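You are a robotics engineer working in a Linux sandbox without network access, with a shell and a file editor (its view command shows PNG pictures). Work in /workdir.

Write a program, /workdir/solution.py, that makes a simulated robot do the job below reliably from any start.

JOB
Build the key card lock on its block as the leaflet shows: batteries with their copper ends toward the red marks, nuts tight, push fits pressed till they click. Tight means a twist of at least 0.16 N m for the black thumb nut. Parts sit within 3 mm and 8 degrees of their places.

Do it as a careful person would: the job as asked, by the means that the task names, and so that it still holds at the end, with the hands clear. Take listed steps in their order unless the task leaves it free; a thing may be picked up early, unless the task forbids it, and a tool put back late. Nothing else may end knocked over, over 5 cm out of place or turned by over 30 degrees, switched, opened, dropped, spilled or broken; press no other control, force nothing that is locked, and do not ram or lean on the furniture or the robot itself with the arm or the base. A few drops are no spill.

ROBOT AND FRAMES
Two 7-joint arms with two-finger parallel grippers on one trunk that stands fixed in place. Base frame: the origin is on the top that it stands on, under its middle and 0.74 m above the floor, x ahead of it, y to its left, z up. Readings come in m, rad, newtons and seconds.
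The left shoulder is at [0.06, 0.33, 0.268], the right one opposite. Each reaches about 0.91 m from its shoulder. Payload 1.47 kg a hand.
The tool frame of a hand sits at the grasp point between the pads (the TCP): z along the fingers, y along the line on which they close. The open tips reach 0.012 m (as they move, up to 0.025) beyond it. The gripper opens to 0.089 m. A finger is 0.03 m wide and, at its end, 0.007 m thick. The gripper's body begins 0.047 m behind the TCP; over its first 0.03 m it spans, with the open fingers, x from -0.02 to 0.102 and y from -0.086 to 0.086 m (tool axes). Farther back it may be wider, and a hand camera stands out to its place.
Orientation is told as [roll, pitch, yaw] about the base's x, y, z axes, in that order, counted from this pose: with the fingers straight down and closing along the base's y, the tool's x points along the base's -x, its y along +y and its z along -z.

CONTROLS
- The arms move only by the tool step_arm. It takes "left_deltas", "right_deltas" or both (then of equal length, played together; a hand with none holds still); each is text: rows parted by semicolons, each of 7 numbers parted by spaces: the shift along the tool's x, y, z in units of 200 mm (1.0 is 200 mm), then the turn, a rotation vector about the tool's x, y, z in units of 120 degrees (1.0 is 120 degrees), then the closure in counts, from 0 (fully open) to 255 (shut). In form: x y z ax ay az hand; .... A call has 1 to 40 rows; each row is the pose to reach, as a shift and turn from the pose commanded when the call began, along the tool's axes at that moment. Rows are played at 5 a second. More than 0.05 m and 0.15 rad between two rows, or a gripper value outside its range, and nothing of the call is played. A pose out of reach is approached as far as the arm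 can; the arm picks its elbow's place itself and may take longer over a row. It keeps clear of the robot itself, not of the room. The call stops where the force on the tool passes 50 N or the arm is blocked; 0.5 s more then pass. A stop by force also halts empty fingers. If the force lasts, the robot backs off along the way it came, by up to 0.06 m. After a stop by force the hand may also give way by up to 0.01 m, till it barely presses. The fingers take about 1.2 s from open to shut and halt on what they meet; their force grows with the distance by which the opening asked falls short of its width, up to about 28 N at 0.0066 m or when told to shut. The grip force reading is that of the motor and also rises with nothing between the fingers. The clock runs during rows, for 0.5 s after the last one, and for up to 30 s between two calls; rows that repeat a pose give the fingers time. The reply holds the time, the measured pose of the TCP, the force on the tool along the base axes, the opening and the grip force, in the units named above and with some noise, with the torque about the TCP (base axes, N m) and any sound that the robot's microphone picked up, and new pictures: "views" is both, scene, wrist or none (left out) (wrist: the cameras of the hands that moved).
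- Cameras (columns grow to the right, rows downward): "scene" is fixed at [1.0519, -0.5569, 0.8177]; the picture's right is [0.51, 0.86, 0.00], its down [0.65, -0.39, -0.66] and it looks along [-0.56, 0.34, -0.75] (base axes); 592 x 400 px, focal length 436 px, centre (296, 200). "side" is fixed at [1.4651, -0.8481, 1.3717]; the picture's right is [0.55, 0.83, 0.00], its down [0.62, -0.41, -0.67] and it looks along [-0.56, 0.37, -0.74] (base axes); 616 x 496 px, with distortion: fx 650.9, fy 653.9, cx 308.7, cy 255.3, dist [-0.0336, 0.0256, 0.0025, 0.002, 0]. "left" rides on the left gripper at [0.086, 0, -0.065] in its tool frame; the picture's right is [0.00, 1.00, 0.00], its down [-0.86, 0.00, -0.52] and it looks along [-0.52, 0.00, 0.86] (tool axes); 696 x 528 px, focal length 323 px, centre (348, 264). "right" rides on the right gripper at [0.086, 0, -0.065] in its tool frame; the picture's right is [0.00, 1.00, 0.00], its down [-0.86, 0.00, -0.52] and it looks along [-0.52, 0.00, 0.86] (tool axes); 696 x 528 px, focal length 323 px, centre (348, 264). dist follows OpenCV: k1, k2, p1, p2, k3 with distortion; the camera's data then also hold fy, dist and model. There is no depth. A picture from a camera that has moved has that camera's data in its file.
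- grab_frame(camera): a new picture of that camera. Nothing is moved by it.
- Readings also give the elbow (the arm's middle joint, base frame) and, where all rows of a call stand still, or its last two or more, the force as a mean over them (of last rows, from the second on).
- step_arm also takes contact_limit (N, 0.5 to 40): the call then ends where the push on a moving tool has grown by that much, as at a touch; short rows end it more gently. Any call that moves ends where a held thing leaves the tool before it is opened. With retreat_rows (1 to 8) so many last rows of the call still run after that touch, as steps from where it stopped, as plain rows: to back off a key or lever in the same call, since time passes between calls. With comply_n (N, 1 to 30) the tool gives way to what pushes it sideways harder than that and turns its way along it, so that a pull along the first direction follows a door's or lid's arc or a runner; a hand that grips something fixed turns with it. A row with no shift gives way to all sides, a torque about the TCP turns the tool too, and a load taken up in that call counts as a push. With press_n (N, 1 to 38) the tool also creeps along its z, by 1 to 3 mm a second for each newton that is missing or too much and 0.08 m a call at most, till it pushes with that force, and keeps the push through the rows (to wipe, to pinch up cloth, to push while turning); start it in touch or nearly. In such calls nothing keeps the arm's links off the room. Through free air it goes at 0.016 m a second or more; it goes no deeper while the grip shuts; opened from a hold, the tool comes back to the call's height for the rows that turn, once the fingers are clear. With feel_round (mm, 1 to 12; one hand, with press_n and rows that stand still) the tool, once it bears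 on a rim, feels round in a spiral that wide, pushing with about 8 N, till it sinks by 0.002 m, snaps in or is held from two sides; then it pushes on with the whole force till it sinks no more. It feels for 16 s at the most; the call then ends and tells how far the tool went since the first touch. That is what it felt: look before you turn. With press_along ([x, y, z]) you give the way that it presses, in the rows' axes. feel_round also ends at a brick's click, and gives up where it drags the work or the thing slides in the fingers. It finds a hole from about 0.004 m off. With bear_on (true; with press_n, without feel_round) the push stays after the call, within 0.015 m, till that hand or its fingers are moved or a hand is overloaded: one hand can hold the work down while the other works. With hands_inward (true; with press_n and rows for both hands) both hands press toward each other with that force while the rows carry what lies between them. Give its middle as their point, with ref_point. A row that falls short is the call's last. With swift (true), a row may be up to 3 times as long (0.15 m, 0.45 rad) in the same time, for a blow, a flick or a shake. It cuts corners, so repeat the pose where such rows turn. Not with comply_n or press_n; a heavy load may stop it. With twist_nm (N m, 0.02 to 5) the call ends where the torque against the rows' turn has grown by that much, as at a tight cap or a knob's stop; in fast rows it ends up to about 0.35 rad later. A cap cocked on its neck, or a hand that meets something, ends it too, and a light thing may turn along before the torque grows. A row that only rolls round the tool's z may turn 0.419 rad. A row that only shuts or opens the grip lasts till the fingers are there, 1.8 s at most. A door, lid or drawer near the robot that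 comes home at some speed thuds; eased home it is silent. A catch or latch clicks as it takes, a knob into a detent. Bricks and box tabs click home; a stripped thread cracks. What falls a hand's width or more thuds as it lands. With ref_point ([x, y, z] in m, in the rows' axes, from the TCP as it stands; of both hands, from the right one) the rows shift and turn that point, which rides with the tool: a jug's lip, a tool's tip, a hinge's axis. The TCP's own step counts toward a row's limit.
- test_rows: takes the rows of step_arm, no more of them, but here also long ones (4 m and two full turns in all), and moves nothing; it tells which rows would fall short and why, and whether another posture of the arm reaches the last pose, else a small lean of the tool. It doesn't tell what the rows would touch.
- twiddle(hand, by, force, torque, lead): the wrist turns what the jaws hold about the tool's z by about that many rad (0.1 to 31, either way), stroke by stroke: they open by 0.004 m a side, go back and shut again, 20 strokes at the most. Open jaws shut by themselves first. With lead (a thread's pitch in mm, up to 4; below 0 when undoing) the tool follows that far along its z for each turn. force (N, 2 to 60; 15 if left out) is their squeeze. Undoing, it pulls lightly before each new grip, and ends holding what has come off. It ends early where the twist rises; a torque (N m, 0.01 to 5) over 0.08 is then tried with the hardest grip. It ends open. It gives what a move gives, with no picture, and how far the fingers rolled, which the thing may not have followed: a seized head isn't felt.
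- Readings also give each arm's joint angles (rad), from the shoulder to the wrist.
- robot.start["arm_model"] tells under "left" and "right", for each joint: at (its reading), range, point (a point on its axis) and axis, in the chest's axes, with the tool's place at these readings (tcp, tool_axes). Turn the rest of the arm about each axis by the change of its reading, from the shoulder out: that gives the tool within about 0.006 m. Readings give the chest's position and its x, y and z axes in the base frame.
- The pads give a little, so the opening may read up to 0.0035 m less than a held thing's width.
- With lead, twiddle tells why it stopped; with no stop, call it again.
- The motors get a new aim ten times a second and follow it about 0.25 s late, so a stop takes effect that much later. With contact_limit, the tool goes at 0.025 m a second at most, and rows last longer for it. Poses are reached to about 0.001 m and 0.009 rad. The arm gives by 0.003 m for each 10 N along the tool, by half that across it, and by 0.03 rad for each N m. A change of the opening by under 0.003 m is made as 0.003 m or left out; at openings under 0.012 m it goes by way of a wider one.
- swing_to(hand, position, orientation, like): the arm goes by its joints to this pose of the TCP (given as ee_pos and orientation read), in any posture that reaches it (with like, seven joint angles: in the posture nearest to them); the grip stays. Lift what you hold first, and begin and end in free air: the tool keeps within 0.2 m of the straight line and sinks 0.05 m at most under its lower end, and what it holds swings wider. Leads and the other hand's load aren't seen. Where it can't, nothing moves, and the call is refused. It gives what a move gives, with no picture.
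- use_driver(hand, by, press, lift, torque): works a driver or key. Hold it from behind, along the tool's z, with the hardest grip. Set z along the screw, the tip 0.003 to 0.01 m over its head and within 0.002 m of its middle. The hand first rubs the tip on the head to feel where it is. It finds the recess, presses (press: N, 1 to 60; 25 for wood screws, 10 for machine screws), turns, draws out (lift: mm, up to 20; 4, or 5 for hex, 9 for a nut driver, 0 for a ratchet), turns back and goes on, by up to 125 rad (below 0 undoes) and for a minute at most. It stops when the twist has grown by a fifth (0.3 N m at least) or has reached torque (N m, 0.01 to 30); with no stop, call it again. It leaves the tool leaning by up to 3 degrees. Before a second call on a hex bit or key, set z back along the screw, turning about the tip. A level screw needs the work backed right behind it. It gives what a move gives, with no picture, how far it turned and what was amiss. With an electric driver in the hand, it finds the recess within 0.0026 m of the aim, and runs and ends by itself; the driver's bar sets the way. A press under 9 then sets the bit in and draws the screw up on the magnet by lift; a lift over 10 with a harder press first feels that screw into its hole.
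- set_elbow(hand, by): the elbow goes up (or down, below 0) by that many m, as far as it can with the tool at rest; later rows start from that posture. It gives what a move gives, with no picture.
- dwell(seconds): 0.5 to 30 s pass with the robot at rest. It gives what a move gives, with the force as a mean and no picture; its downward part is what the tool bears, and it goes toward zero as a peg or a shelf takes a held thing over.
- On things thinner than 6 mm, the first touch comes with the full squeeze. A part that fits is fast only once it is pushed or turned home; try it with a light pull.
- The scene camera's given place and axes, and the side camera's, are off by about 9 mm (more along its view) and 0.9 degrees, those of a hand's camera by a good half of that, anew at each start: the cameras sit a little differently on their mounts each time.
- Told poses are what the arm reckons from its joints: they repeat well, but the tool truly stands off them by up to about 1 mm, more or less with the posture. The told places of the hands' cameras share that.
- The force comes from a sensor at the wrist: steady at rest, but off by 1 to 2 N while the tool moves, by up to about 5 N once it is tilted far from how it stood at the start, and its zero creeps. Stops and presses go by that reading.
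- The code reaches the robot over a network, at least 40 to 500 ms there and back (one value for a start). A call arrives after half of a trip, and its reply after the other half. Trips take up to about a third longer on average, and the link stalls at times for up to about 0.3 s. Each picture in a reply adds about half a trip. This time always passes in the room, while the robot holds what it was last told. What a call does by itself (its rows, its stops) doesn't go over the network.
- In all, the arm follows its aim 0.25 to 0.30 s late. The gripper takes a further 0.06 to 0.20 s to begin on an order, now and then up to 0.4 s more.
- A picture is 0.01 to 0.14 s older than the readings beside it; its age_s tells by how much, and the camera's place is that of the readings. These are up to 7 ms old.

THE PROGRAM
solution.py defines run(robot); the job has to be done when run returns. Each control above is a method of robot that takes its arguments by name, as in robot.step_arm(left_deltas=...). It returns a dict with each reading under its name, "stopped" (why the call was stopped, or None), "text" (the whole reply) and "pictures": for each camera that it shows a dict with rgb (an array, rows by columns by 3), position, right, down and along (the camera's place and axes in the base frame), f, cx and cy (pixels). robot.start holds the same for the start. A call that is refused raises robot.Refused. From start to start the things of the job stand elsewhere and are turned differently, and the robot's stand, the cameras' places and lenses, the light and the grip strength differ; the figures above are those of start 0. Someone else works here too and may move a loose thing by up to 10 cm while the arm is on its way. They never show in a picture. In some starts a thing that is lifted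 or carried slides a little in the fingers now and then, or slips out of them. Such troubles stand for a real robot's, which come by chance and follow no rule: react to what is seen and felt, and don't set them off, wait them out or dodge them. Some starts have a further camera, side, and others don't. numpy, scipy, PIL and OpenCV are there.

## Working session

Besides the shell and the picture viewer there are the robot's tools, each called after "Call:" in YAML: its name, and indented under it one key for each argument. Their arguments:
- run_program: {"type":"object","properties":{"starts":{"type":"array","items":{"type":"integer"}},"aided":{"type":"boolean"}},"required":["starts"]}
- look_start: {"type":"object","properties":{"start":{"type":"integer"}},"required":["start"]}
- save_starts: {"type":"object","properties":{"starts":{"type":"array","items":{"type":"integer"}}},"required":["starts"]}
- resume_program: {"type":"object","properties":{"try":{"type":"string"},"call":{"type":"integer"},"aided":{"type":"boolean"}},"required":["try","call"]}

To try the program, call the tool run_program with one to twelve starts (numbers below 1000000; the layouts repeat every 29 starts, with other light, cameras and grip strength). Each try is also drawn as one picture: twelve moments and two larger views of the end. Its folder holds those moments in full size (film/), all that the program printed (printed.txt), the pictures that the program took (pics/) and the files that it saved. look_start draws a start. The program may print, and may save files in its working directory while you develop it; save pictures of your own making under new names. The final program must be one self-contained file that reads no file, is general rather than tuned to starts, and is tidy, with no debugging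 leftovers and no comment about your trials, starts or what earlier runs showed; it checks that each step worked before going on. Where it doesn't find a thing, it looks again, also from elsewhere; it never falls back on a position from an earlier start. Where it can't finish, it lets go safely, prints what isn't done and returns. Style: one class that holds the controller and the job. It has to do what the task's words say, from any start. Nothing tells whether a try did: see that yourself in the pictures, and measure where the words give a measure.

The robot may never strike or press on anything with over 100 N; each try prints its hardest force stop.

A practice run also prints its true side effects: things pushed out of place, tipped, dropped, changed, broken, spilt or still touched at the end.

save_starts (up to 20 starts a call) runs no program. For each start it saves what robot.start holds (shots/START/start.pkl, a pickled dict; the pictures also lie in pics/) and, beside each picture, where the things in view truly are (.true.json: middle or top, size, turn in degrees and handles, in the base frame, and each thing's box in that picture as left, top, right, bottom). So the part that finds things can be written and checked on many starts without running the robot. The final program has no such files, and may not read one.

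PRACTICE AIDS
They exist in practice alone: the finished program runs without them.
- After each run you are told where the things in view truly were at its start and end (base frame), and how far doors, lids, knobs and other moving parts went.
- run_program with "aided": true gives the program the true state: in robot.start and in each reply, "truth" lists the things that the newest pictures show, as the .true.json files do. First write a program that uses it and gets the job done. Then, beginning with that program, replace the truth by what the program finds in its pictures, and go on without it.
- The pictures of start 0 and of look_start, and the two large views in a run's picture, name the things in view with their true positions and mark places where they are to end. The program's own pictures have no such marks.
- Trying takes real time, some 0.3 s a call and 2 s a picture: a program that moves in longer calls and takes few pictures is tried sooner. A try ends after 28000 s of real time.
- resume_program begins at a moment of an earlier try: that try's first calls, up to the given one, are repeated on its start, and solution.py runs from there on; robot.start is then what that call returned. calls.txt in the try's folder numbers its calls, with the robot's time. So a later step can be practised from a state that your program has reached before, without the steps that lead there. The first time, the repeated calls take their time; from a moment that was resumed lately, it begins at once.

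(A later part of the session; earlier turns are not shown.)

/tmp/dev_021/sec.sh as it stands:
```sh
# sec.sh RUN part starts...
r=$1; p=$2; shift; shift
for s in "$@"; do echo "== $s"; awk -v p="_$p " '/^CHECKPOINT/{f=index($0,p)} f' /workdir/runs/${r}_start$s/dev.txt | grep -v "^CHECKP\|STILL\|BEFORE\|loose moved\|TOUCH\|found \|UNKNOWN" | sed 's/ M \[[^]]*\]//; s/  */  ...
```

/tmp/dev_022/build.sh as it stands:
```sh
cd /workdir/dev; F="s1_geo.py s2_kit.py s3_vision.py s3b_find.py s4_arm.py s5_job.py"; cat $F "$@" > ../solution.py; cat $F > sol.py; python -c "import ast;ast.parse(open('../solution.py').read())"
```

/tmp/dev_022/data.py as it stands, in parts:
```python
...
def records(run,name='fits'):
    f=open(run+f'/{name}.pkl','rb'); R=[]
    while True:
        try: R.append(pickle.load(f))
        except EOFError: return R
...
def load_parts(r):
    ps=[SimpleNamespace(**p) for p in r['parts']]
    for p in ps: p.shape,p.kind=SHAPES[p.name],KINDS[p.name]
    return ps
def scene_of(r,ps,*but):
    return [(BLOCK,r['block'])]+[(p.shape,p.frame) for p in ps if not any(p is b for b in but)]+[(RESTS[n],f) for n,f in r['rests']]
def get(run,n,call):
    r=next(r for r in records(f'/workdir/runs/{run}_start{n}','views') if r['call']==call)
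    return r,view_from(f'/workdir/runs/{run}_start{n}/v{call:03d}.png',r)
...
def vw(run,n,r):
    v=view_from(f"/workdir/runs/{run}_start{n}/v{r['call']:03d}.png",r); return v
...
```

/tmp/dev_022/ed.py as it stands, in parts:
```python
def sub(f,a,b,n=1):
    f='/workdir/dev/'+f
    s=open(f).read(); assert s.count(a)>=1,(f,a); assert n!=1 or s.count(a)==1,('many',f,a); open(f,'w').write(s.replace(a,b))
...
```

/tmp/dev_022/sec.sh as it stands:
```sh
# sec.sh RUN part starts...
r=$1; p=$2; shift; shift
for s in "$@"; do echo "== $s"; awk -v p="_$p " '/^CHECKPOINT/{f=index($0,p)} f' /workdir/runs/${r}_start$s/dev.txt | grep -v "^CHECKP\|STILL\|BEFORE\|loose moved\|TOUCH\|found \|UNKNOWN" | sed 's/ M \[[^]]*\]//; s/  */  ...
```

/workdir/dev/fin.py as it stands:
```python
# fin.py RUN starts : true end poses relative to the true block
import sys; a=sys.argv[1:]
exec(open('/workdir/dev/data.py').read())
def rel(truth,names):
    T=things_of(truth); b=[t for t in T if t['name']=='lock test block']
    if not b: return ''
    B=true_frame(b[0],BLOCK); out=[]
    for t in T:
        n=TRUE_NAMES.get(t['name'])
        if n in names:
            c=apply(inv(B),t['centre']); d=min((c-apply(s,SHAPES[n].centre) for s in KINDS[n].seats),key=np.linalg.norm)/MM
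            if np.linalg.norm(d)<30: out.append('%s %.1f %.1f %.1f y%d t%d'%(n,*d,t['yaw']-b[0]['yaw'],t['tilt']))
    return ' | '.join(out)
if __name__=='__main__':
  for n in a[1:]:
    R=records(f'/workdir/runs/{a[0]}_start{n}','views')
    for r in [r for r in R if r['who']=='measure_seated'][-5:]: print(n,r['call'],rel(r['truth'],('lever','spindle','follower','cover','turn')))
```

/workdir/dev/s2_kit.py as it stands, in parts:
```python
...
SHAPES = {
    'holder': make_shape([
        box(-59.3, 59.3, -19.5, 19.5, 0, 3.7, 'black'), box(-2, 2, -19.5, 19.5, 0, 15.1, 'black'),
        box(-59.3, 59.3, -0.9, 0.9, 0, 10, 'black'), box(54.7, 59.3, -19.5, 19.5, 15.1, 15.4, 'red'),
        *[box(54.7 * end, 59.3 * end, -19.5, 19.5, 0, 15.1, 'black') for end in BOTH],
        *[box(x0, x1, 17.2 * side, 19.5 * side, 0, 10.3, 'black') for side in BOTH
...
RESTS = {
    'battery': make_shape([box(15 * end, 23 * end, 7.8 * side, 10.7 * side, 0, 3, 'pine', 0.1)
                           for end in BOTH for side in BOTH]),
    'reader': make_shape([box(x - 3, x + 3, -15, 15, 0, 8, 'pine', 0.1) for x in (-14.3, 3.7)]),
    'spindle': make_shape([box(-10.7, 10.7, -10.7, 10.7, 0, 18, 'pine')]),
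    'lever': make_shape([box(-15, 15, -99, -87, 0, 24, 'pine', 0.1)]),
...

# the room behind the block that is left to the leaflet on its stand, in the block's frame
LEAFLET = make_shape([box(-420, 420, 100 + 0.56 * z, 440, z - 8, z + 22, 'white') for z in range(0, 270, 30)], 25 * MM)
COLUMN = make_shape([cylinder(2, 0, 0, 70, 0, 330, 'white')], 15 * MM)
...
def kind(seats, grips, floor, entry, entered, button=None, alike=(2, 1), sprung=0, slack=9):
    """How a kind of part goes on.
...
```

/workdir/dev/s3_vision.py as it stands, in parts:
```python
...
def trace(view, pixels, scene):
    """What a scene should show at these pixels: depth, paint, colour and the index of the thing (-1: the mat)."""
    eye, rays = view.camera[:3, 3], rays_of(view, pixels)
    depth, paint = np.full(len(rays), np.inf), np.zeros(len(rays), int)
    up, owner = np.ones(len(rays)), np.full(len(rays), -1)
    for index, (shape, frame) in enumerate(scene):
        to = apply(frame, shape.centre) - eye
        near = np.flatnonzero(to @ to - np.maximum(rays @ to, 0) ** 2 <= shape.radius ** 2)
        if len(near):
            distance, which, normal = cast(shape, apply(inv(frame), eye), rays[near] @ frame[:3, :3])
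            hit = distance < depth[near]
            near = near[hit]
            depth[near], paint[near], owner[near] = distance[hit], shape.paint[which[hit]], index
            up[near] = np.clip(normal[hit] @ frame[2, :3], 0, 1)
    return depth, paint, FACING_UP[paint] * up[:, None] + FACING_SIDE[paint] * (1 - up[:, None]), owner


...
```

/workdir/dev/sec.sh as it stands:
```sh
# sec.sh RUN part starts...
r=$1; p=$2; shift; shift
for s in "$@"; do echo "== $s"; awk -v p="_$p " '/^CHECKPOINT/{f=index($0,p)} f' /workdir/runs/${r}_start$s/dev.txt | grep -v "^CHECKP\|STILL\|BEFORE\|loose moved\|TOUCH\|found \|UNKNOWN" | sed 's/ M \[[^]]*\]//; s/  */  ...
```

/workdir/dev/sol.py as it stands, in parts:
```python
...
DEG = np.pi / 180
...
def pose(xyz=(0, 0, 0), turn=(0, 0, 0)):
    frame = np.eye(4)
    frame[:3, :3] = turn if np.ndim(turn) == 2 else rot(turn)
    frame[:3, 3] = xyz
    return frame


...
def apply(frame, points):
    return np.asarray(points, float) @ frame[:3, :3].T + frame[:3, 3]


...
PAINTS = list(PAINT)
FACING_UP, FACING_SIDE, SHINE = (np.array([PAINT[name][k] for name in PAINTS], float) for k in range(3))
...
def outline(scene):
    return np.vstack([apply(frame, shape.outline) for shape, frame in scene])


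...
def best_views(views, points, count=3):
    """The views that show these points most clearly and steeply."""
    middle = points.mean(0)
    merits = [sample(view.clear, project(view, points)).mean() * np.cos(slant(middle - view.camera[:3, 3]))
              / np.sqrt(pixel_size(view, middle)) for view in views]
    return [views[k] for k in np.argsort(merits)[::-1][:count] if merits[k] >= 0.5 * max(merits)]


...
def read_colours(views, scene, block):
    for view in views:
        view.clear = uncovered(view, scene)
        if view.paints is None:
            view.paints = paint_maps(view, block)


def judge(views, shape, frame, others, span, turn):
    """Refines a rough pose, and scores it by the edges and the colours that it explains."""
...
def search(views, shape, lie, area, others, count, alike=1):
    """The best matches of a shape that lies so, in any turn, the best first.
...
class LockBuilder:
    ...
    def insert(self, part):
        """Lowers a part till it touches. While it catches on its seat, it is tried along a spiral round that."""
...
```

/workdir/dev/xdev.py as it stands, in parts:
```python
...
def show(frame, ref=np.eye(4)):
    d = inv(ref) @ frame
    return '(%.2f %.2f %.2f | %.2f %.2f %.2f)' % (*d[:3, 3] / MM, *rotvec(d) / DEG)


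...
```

```bash
cd /workdir && cat dev/ed.py; cp -r dev /tmp/dev_023
python3 - <<'E'
import sys; sys.path.insert(0,'/workdir/dev')
from ed import *
sub('s3_vision.py','''    """What a scene should show at these pixels: depth, paint, colour and the index of the thing (-1: the mat)."""
''','''    """What a scene should show at these pixels: depth, paint, colour and the index of the thing (-1: the mat).

    Seen at a grazing angle, the varnished wood mirrors the mat."""
''')
sub('s3_vision.py','''    up, owner = np.ones(len(rays)), np.full(len(rays), -1)
''','''    normals, owner = np.tile((0.0, 0, 1), (len(rays), 1)), np.full(len(rays), -1)
''')
sub('s3_vision.py','''            up[near] = np.clip(normal[hit] @ frame[2, :3], 0, 1)
    return depth, paint, FACING_UP[paint] * up[:, None] + FACING_SIDE[paint] * (1 - up[:, None]), owner
''','''            normals[near] = normal[hit] @ frame[:3, :3].T
    colour = FACING_SIDE[paint] + (FACING_UP - FACING_SIDE)[paint] * np.clip(normals[:, 2:], 0, 1)
    sheen = (1 + (normals * rays).sum(1)) ** 5 * (paint == PAINTS.index('wood'))
    return depth, paint, colour + (FACING_UP[0] - colour) * sheen[:, None], owner
''')
sub('s2_kit.py','''
# the room behind the block''','''

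def without_rests(scene, name):
    return [(shape, frame) for shape, frame in scene if shape is not RESTS.get(name)]


# the room behind the block''')
E
sh dev/build.sh xdev.py /tmp/x1.py
cat > /tmp/a3.py <<'E'
exec(open('/workdir/dev/data.py').read())
for run,ns in (('023',(58,61,66,67,68,69,70,71,72,80)),):
  for n in ns:
    R=records(f'/workdir/runs/{run}_start{n}','views'); out=[]
    for r in R:
        if r['who']!='confirm': continue
        ps=load_parts(r); p=min((p for p in ps if p.seat is None),key=lambda p:np.linalg.norm((apply(p.frame,p.kind.grips[0].centre)-r['tool'][:3,3])[:2]))
        if p.name!='spindle': continue
        v=vw(run,n,r); others=scene_of(r,ps,p); read_colours([v],without_rests(others,'spindle'),r['block'])
        b=judge([v],p.shape,p.frame,others,.004,6*DEG); out.append('%.2f/%.2f'%(b.share,b.score)); fr=p.frame; keep=others,r['block']
    # survey views
    S=[r for r in R if r['who']=='look_at' and r['block'] is not None and not r['parts']]; r0=next(r for r in R if r['parts']); ps=load_parts(r0); vs=[vw(run,n,r) for r in S]; o2=[]
    for p in ps:
        others=scene_of(r0,ps,p); read_colours(vs,without_rests(others,p.name),r0['block'])
        b=judge(best_views(vs,outline([(p.shape,p.frame)])),p.shape,p.frame,others,.002,0); o2.append('%s %.2f/%.2f'%(p.name[:3],b.share,b.score))
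    print(n,out,*o2)
    if n in (58,66,68):
        c={58:274,66:284,68:273}[n]; vs=[vw(run,n,r) for r in R if r['call']<=c][-3:]; read_colours(vs,without_rests(keep[0],'spindle'),keep[1])
        b=judge(vs,SHAPES['spindle'],fr,keep[0],.008,.15); print('    inspect %.2f/%.2f'%(b.share,b.score),show(b.frame,fr))
E
python3 /tmp/a3.py
```

```text
def sub(f,a,b,n=1):
    f='/workdir/dev/'+f
    s=open(f).read(); assert s.count(a)>=1,(f,a); assert n!=1 or s.count(a)==1,('many',f,a); open(f,'w').write(s.replace(a,b))
def between(f,a,b,new):
    f='/workdir/dev/'+f
    s=open(f).read(); i=s.index(a); j=s.index(b,i+1) if b else len(s); open(f,'w').write(s[:i]+new+s[j:])
58 ['0.83/1.20'] cov 0.54/1.03 hol 0.91/1.51 lev 0.76/1.26 bat 0.96/1.60 bat 0.93/1.53 bat 0.93/1.56 bat 0.92/1.49 rea 0.77/1.14 mot 0.84/1.27 fol 0.79/1.31 nut 0.94/1.63 nut 0.94/1.67 tur 0.84/1.49 spi 0.86/1.28
    inspect 0.85/1.41 (0.58 -0.36 0.00 | 0.00 0.00 0.89)
61 ['0.76/1.15', '0.84/1.05'] cov 0.72/1.37 hol 0.85/1.37 lev 0.77/1.28 bat 0.91/1.58 bat 0.85/1.54 bat 0.86/1.54 bat 0.84/1.48 rea 0.68/1.10 mot 0.87/1.41 fol 0.81/1.38 nut 0.90/1.66 nut 0.93/1.64 tur 0.81/1.45 spi 0.84/1.26
66 ['0.69/0.93'] cov 0.87/1.54 hol 0.86/1.32 lev 0.68/1.21 bat 0.93/1.58 bat 0.90/1.58 bat 0.86/1.52 bat 0.83/1.47 rea 0.73/1.08 mot 0.86/1.31 fol 0.80/1.39 nut 0.92/1.63 nut 0.91/1.62 tur 0.81/1.35 spi 0.78/1.03
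    inspect 0.84/1.18 (0.08 -0.19 0.00 | 0.00 0.00 -2.76)
67 ['0.72/1.16', '0.82/1.17'] cov 0.76/1.40 hol 0.89/1.42 lev 0.73/1.29 bat 0.91/1.59 bat 0.91/1.60 bat 0.88/1.56 bat 0.89/1.53 rea 0.70/1.12 mot 0.89/1.40 fol 0.82/1.42 nut 0.92/1.71 nut 0.92/1.69 tur 0.83/1.38 spi 0.84/1.15
68 ['0.77/1.10'] cov 0.82/1.48 hol 0.92/1.51 lev 0.82/1.39 bat 0.96/1.64 bat 0.95/1.59 bat 0.93/1.56 bat 0.92/1.50 rea 0.79/1.20 mot 0.85/1.34 fol 0.82/1.44 nut 0.96/1.67 nut 0.96/1.65 tur 0.87/1.49 spi 0.82/1.16
    inspect 0.81/1.19 (-0.29 -0.20 0.00 | 0.00 0.00 -2.82)
69 ['0.64/1.10', '0.77/1.03'] cov 0.65/1.28 hol 0.86/1.39 lev 0.67/1.25 bat 0.91/1.58 bat 0.90/1.56 bat 0.87/1.53 bat 0.79/1.40 rea 0.72/1.13 mot 0.82/1.33 fol 0.82/1.40 nut 0.94/1.71 nut 0.92/1.67 tur 0.75/1.39 spi 0.71/1.18
70 ['0.66/0.97', '0.80/1.02'] cov 0.88/1.55 hol 0.84/1.33 lev 0.69/1.23 bat 0.89/1.58 bat 0.86/1.54 bat 0.84/1.50 bat 0.82/1.43 rea 0.68/1.07 mot 0.83/1.35 fol 0.75/1.32 nut 0.92/1.69 nut 0.92/1.67 tur 0.85/1.36 spi 0.75/0.90
71 ['0.59/0.93', '0.78/1.02'] cov 0.74/1.44 hol 0.82/1.36 lev 0.62/1.21 bat 0.88/1.59 bat 0.84/1.54 bat 0.84/1.51 bat 0.82/1.44 rea 0.64/1.07 mot 0.81/1.34 fol 0.77/1.33 nut 0.88/1.68 nut 0.88/1.63 tur 0.81/1.42 spi 0.73/1.04
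72 ['0.76/0.99', '0.91/1.02'] cov 0.93/1.61 hol 0.87/1.37 lev 0.74/1.08 bat 0.92/1.62 bat 0.89/1.59 bat 0.91/1.60 bat 0.87/1.51 rea 0.75/1.16 mot 0.87/1.35 fol 0.80/1.35 nut 0.93/1.70 nut 0.93/1.64 tur 0.88/1.35 spi 0.79/0.93
80 ['0.80/1.07', '0.77/0.87'] cov 0.83/1.49 hol 0.90/1.32 lev 0.77/1.26 bat 0.93/1.58 bat 0.94/1.64 bat 0.91/1.59 bat 0.91/1.52 rea 0.79/1.13 mot 0.89/1.34 fol 0.86/1.46 nut 0.92/1.69 nut 0.91/1.68 tur 0.88/1.47 spi 0.82/1.07
```

```bash
cd /workdir && python3 - <<'E'
import glob,re,collections,numpy as np
D=collections.defaultdict(list); P=collections.defaultdict(list); F=collections.defaultdict(list); H=collections.defaultdict(list)
for f in sorted(glob.glob('runs/023_*/dev.txt')):
    cur=None
    for l in open(f):
        m=re.search(r'measure_seated (\w+) moved \((\S+) (\S+) \S+ \| \S+ \S+ (\S+)\) share (\S+)',l)
        if m: D[m[1]].append([float(x) for x in m.groups()[1:]])
        m=re.search(r'measure_held (\w+) moved .* share (\S+)',l)
        if m: H[m[1]].append(float(m[2]))
        m=re.match(r'CHECKPOINT \d+_(\w+)',l)
        if m: cur=m[1]; P[cur].append(0); F[cur].append(0)
        if l.startswith('    touch ('): P[cur][-1]+=1
        m=re.match(r'    press (\d+)',l)
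        if m: F[cur][-1]=int(m[1])
for k,v in D.items():
    v=np.array(v); print(k,'share min %.2f med %.2f'%(v[:,3].min(),np.median(v[:,3])),'max|d|',np.abs(v[:,:3]).max(0),'held share %.2f %.2f'%(min(H[k]),np.median(H[k])),'\n   pecks',[p for p in P[k] if p],'force',[f for f in F[k] if f])
E
cat dev/s4_arm.py | sed -n 60,128p
```

```text
holder share min 0.79 med 0.86 max|d| [1.04 0.08 0.34] held share 0.60 0.79 
   pecks [2, 1, 1, 1, 1, 1, 1, 1, 1, 1] force [21, 21, 21, 21, 30, 30, 21, 21, 30, 30]
battery share min 0.64 med 0.79 max|d| [0.85 0.51 1.75] held share 0.37 0.59 
   pecks [1, 1, 1, 1, 1, 1, 1, 1, 1, 1, 2, 1, 1, 1, 1, 1, 1, 1, 1, 1, 1, 1, 1, 1, 1, 1, 1, 1, 1, 1, 1, 1, 1, 1, 1, 1, 1, 1, 1, 1] force [12, 12, 12, 12, 12, 12, 12, 12, 12, 12, 12, 12, 12, 12, 12, 12, 12, 12, 12, 12, 12, 12, 12, 12, 12, 12, 12, 12, 12, 21, 12, 12, 12, 12, 12, 12, 12, 12, 12, 12]
reader share min 0.67 med 0.76 max|d| [0.17 0.41 1.31] held share 0.31 0.62 
   pecks [3, 4, 5, 1, 4, 6, 3, 5, 1, 5] force [30, 30, 30, 30, 30, 30, 30, 30, 21, 30]
motor share min 0.64 med 0.72 max|d| [0.59 0.18 1.89] held share 0.32 0.45 
   pecks [2, 1, 5, 1, 1, 1, 2, 1, 2, 6] force [38, 30, 21, 30, 21, 30, 30, 21, 30, 30]
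follower share min 0.52 med 0.60 max|d| [0.6  0.77 1.83] held share 0.40 0.54 
   pecks [2, 3, 1, 1, 1, 1, 1, 1, 1, 1] force []
spindle share min 0.68 med 0.77 max|d| [1.17 0.53 0.55] held share 0.49 0.69 
   pecks [5, 2, 5, 2, 9, 5, 2] force []
cover share min 0.68 med 0.81 max|d| [1.   1.04 0.08] held share 0.55 0.65 
   pecks [1, 1, 1, 1, 1, 2, 2] force []
nut share min 0.20 med 0.56 max|d| [0.92 1.09 0.  ] held share 0.22 0.39 
   pecks [18, 1, 1, 1, 2, 1, 1, 1, 41, 5, 4, 1, 1] force [4, 4, 4, 4, 4, 4, 4, 4, 4, 4, 4, 4]
turn share min 0.53 med 0.64 max|d| [0.56 0.37 2.71] held share 0.57 0.65 
   pecks [1, 4, 1, 1, 1, 3] force [30, 30, 30, 30, 30, 38]
lever share min 0.26 med 0.56 max|d| [2.66 4.1  1.7 ] held share 0.37 0.58 
   pecks [1, 1, 2, 1, 1, 1] force [30, 21, 21, 21, 30, 30]
        return np.inf
    room = np.minimum(joints - arm.limits[:, 0], arm.limits[:, 1] - joints)
    if room[:6].min() < 0.12:
        return np.inf
    stretch, straight_wrist = max(0.0, 0.45 / (joints[3] - STRETCHED) - 0.7), max(0.0, 0.3 - abs(joints[5]))
    return stretch + straight_wrist + max(0.0, 0.6 - room.min()) + 8 * max(0.0, 0.15 - room[6])


def link_points(arm, joints):
    """Points along the middle of the arm's links beyond the shoulder; the links are about 0.05 thick round them."""
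    tool, points, _ = forward(arm, joints)
    chain = [*points[[1, 3, 5, 6]], apply(tool, (0, 0, -0.16))]
    return np.vstack([np.linspace(a, b, 10) for a, b in zip(chain, chain[1:])])[5:]


def pointing(yaw, lean=0.0):
    """The tool's axes when it points down and then leans toward its camera."""
    return rot((0, 0, yaw)) @ DOWN @ rot((0, lean, 0))


def line(start, end, step=0.035, turn=0.12):
    distance, angle = gap(start, end)
    count = max(1, int(np.ceil(max(distance / step, angle / turn))))
    return [between(start, end, k / count) for k in range(1, count + 1)]


def way_up(tool):
    """The most upward direction in which the fingers can leave a thing that lies between them."""
    up = np.array([0, 0, 1]) - tool[2, 1] * tool[:3, 1]
    return up / np.linalg.norm(up)


def grasp_axes(grip):
    """The ways in which the tool may be turned in a grip, in the part's frame."""
    if grip.spin is None:
        across, closings = np.roll(grip.closing, 1), [grip.closing, -grip.closing]
    else:
        across, closings = grip.spin, [rot(grip.spin * angle) @ grip.closing for angle in np.arange(0, 360, 15) * DEG]
    return [np.array([across, closing, np.cross(across, closing)]).T @ rot((0, angle, 0))
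            for closing in closings for angle in np.arange(0, 360, 7.5) * DEG]


def best_hold(grip, axes, floors):
    """The tool's pose on a part that gives the pads the best hold above the floors, and how good that hold is.

    Each floor is the part's pose and the height that the fingertips have to keep there."""
    aside, depth = (grid.reshape(-1, 1) * MM for grid in np.meshgrid(np.arange(-12, 13), np.arange(0, 30, 0.25)))
    tips, patch = grip.centre + aside * axes[:, 0] + depth * axes[:, 2], grip.patch @ axes
    inside = np.minimum(0.015 - np.abs(patch[:, 0] - aside), depth - patch[:, 2])
    quality = np.clip(inside / 0.003, 0, 1).mean(1)
    for frame, height in floors:
        dip = np.abs(frame[2, :3] @ axes[:, :2]) @ (0.015, grip.width / 2 + 0.012)
        quality[apply(frame, tips)[:, 2] - dip < height] = 0
    best = np.argmax(quality - 8 * np.abs(aside[:, 0]) - 2 * np.abs(depth[:, 0] - 0.009))
    return pose(tips[best] - axes[:, 2] * tip_reach(grip.width), axes), quality[best]


def squeezed(grip, in_hand):
    """A part's pose in the hand once the fingers have centred it and turned it flat against the pads."""
    if grip.spin is None:
        closing = in_hand[:3, :3] @ grip.closing
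        turn = np.cross(closing, (0, np.sign(closing[1]), 0))
    else:
        axis = in_hand[:3, :3] @ grip.spin
        turn = np.cross(axis, axis * (1, 0, 1))
    centre = apply(in_hand, grip.centre)
    return pose(centre * (1, 0, 1), turn) @ pose(-centre) @ in_hand
```

```bash
cd /workdir && sh dev/sec.sh 023 reader 58 66 69 | grep "==\|touch\|press\|snap\|HELD\|PLAN" | cut -c1-100;  sh dev/sec.sh 023 spindle 61 69 71 72 | grep "==\|touch\|HELD\|measure_held\|PLAN\|seated" | cut -c1-125
```

```text
== 58
PLAN reader right cost 0.00 lean 0/0 x-axis [ 1. 0. -0.] tip [11. 0. 3.9] slack 18 0.1 s at 334 s
 HELD line_up reader off by [-1.5 -0. 0.4] yaw 0 tilt 0
 touch (0.43 0.25 6.30 | 0.18 0.08 0.23) F [ 0.5 -0.1 0.4] w 42.0
 touch (0.43 0.50 6.52 | -0.28 0.20 -0.23) F [ 0.7 -0.3 0.2] w 42.0
 touch (0.40 -0.95 6.15 | 0.24 -0.20 0.46) F [ 0.4 -0.3 0.6] w 42.0
 press 12 (0.35 -0.34 4.96 | 0.18 -0.72 0.52) F [ 0.1 -0.3 10. ] w 42.0
 press 21 (0.46 -0.32 4.59 | 0.01 -1.12 0.57) F [ 1. 0.2 19.7] w 42.0
 [196 step_arm] heard: snap
 press 30 (0.44 -0.08 -1.26 | 0.13 -0.83 0.57) F [-0.8 -1.1 29.2] w 42.0
== 66
PLAN reader right cost 0.06 lean 0/0 x-axis [ 1. -0. -0.] tip [11. 0. 3.9] slack 18 0.1 s at 296 s
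 HELD line_up reader off by [-0.8 0.2 -0.1] yaw 0 tilt 0
 touch (0.35 0.16 6.55 | 0.00 0.20 -0.07) F [0.1 0.3 0.6] w 42.0
 touch (0.09 -0.08 6.35 | -0.22 -0.32 -0.07) F [0.3 0. 0.4] w 42.0
 touch (0.42 -0.95 6.41 | 0.29 -0.03 0.73) F [0.5 0.5 0.4] w 42.0
 touch (0.39 0.81 7.43 | -0.11 0.08 -0.58) F [0.3 0.2 0.1] w 42.0
 touch (0.06 -0.15 6.25 | 0.00 -0.32 -0.18) F [2. 0.3 0.1] w 42.0
 press 12 (0.37 0.14 4.83 | -0.11 -0.43 -0.07) F [-1.2 -0.4 12.2] w 42.0
 press 21 (0.20 0.23 2.88 | 0.23 -0.72 0.05) F [-1.7 -0.2 20.4] w 42.0
 [204 step_arm] heard: snap
 press 30 (0.27 0.42 -0.80 | 0.23 -0.60 0.05) F [-0.9 0.1 29.1] w 42.0
== 69
PLAN reader right cost 0.17 lean 0/0 x-axis [ 1. 0. -0.] tip [11. 0. 4.15] slack 18 0.1 s at 309 s
 HELD line_up reader off by [-1.2 -0. 0.5] yaw 0 tilt 0
 touch (0.46 0.05 6.77 | 0.12 0.15 0.29) F [0.3 0.5 0.5] w 42.0
 touch (0.44 -0.13 6.73 | 0.12 -0.02 -0.34) F [ 2.2 -0.6 0.1] w 42.0
 touch (0.70 -0.26 7.04 | -0.22 -0.53 0.52) F [ 0.5 -0.2 -0.2] w 42.0
 touch (0.24 0.85 6.98 | 0.01 0.21 -0.51) F [ 2. -0.4 0.5] w 42.0
 touch (0.22 -0.06 6.70 | 0.12 -0.19 -0.11) F [2.5 0.5 0.2] w 42.0
 HELD insert reader off by [-0.8 -0.4 -0.5] yaw -0 tilt 1
 touch (0.25 -0.61 6.35 | 0.00 0.07 0.86) F [0.3 0.3 0.5] w 42.0
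 press 12 (0.16 -0.54 5.13 | 0.12 -0.56 0.86) F [0.7 0.3 9.9] w 42.0
 press 21 (0.27 -0.21 2.76 | 0.18 -0.96 0.86) F [-2. 0. 20.8] w 42.0
 [206 step_arm] heard: snap
 press 30 (0.31 -0.15 -0.72 | 0.30 -0.84 0.86) F [-2. -0.9 30.1] w 42.0
== 61
PLAN spindle right cost 0.74 lean 22/23 x-axis [ 0.92 -0. 0.38] tip [ 0. -8.73 32.98] slack 18 0.4 s at 447 s
 HELD line_up spindle off by [ 0.6 1.4 -0.8] yaw -91 tilt 1
 269 measure_held spindle moved (0.00 0.28 -0.23 | 0.44 -0.00 -0.00) share 0.70 at (99.31 -0.84 68.99 | 0.18 0.43 91.18)
 touch (0.00 0.35 10.13 | 0.23 -0.21 0.32) F [ 0.6 -0.4 0.2] w 8.2
 touch (0.15 0.27 9.43 | -0.17 0.11 -0.10) F [ 0.7 -0.4 -0.6] w 8.2
 touch (0.03 -0.06 10.43 | 0.23 -0.21 0.32) F [ 0.5 -0.4 -0.5] w 8.2
 touch (0.24 -0.22 10.63 | -0.06 0.00 -0.17) F [ 0.3 -0.2 -0.5] w 8.2
 touch (0.05 0.33 -1.27 | -0.06 0.00 0.11) F [ 1.4 -0.3 0.4] w 8.2
 284 measure_seated spindle moved (0.00 -0.44 0.00 | -0.00 -0.00 -0.07) share 0.73 at (99.68 -0.71 43.20 | -0.00 -0.00 91.18)
== 69
PLAN spindle right cost 0.27 lean 7/7 x-axis [ 0.99 -0. 0.13] tip [ 0. -1.44 30.09] slack 18 0.2 s at 419 s
 HELD line_up spindle off by [ 0.9 -0.3 -0.8] yaw -90 tilt 0
 268 measure_held spindle moved (0.00 0.07 -0.24 | 0.09 0.00 0.00) share 0.68 at (98.77 0.50 68.79 | -0.16 0.29 91.72)
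 touch (-0.29 0.39 10.49 | 0.22 0.17 0.28) F [-0.3 0.3 0.3] w 7.9
 touch (0.47 0.10 10.60 | -0.07 -0.23 -0.29) F [ 0. -0.3 0.4] w 7.9
 touch (-0.51 0.10 10.60 | -0.01 -0.12 0.55) F [-0.4 -0.1 0.2] w 7.9
 touch (0.68 -0.63 11.40 | -0.07 0.45 -0.45) F [-0.2 0.2 -0.2] w 7.9
 touch (-0.70 0.61 -0.50 | -0.01 -0.23 0.05) F [-0.3 -0.2 0.9] w 7.9
 283 measure_seated spindle moved (-0.44 -0.30 0.00 | 0.00 -0.00 -0.17) share 0.68 at (99.39 -0.22 43.20 | 0.00 0.00 91.26)
== 71
PLAN spindle right cost 0.45 lean 15/15 x-axis [ 0.97 -0. 0.26] tip [ 0. -7.68 31.67] slack 18 0.2 s at 532 s
 HELD line_up spindle off by [1.9 0.2 0.1] yaw -90 tilt 0
 311 measure_held spindle moved (-0.00 -0.03 0.25 | -0.13 -0.00 -0.00) share 0.73 at (100.47 -0.02 67.57 | 0.02 -0.34 90.66)
 touch (-0.25 0.70 9.32 | 0.15 0.16 0.29) F [-1.1 0.2 0.5] w 7.9
 touch (0.59 -0.10 10.12 | -0.14 -0.28 -0.16) F [-1. 0.2 0.6] w 7.9
 touch (-0.51 0.60 9.22 | 0.15 0.22 0.34) F [-0.8 0.2 0.5] w 7.9
 touch (0.27 -1.58 10.92 | -0.03 -0.01 -0.41) F [-0.7 0. 0.6] w 7.9
 touch (0.13 0.94 8.72 | 0.09 -0.01 0.05) F [-0.3 0. -0.1] w 7.9
 HELD insert spindle off by [ 1.3 -0.2 -1.3] yaw -90 tilt 0
 324 measure_held spindle moved (0.00 -0.14 -0.17 | -0.17 -0.00 -0.00) share 0.73 at (100.07 -1.43 54.15 | -0.06 -0.07 91.37)
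 touch (-1.01 -0.42 10.21 | 0.03 -0.01 0.57) F [-1.1 0.2 0.4] w 7.9
 touch (1.41 0.16 9.61 | -0.02 0.11 -0.95) F [-1. -0.1 0.5] w 7.9
 touch (-1.08 0.47 9.41 | -0.08 -0.01 0.05) F [-0.8 0.6 0.4] w 7.9
 touch (0.25 -1.57 11.01 | -0.08 0.10 0.71) F [-0.7 -0.1 1.2] w 7.9
 337 measure_seated spindle moved (-0.06 0.01 0.00 | 0.00 -0.00 0.18) share 0.78 at (99.38 -0.38 43.20 | -0.00 -0.00 90.98)
== 72
PLAN spindle right cost 0.25 lean 7/8 x-axis [ 0.99 -0. 0.13] tip [ 0. -1.5 29.6] slack 18 0.2 s at 415 s
 HELD line_up spindle off by [-0.2 0.1 -0.9] yaw -91 tilt 0
 258 measure_held spindle moved (0.00 0.43 0.01 | 0.46 -0.00 -0.00) share 0.69 at (98.20 -0.57 69.70 | 0.37 0.18 89.99)
 touch (0.24 0.05 10.55 | 0.08 0.17 -0.30) F [-0.6 0.7 -0.2] w 7.9
 touch (0.05 0.26 10.45 | 0.19 0.17 0.21) F [-0.7 1.3 -0.1] w 7.9
 touch (-0.42 -0.10 10.96 | -0.09 -0.17 0.15) F [-0.5 1.1 -0.2] w 7.9
 touch (0.57 -0.50 11.35 | 0.02 -0.29 -0.24) F [-0.4 1.1 -0.1] w 7.9
 touch (-0.25 0.39 -0.74 | -0.21 0.39 0.24) F [0. 0.8 0.1] w 7.9
 273 measure_seated spindle moved (-0.06 -0.08 0.00 | 0.00 -0.00 -0.06) share 0.83 at (99.68 -0.74 43.20 | -0.00 0.00 89.78)
```

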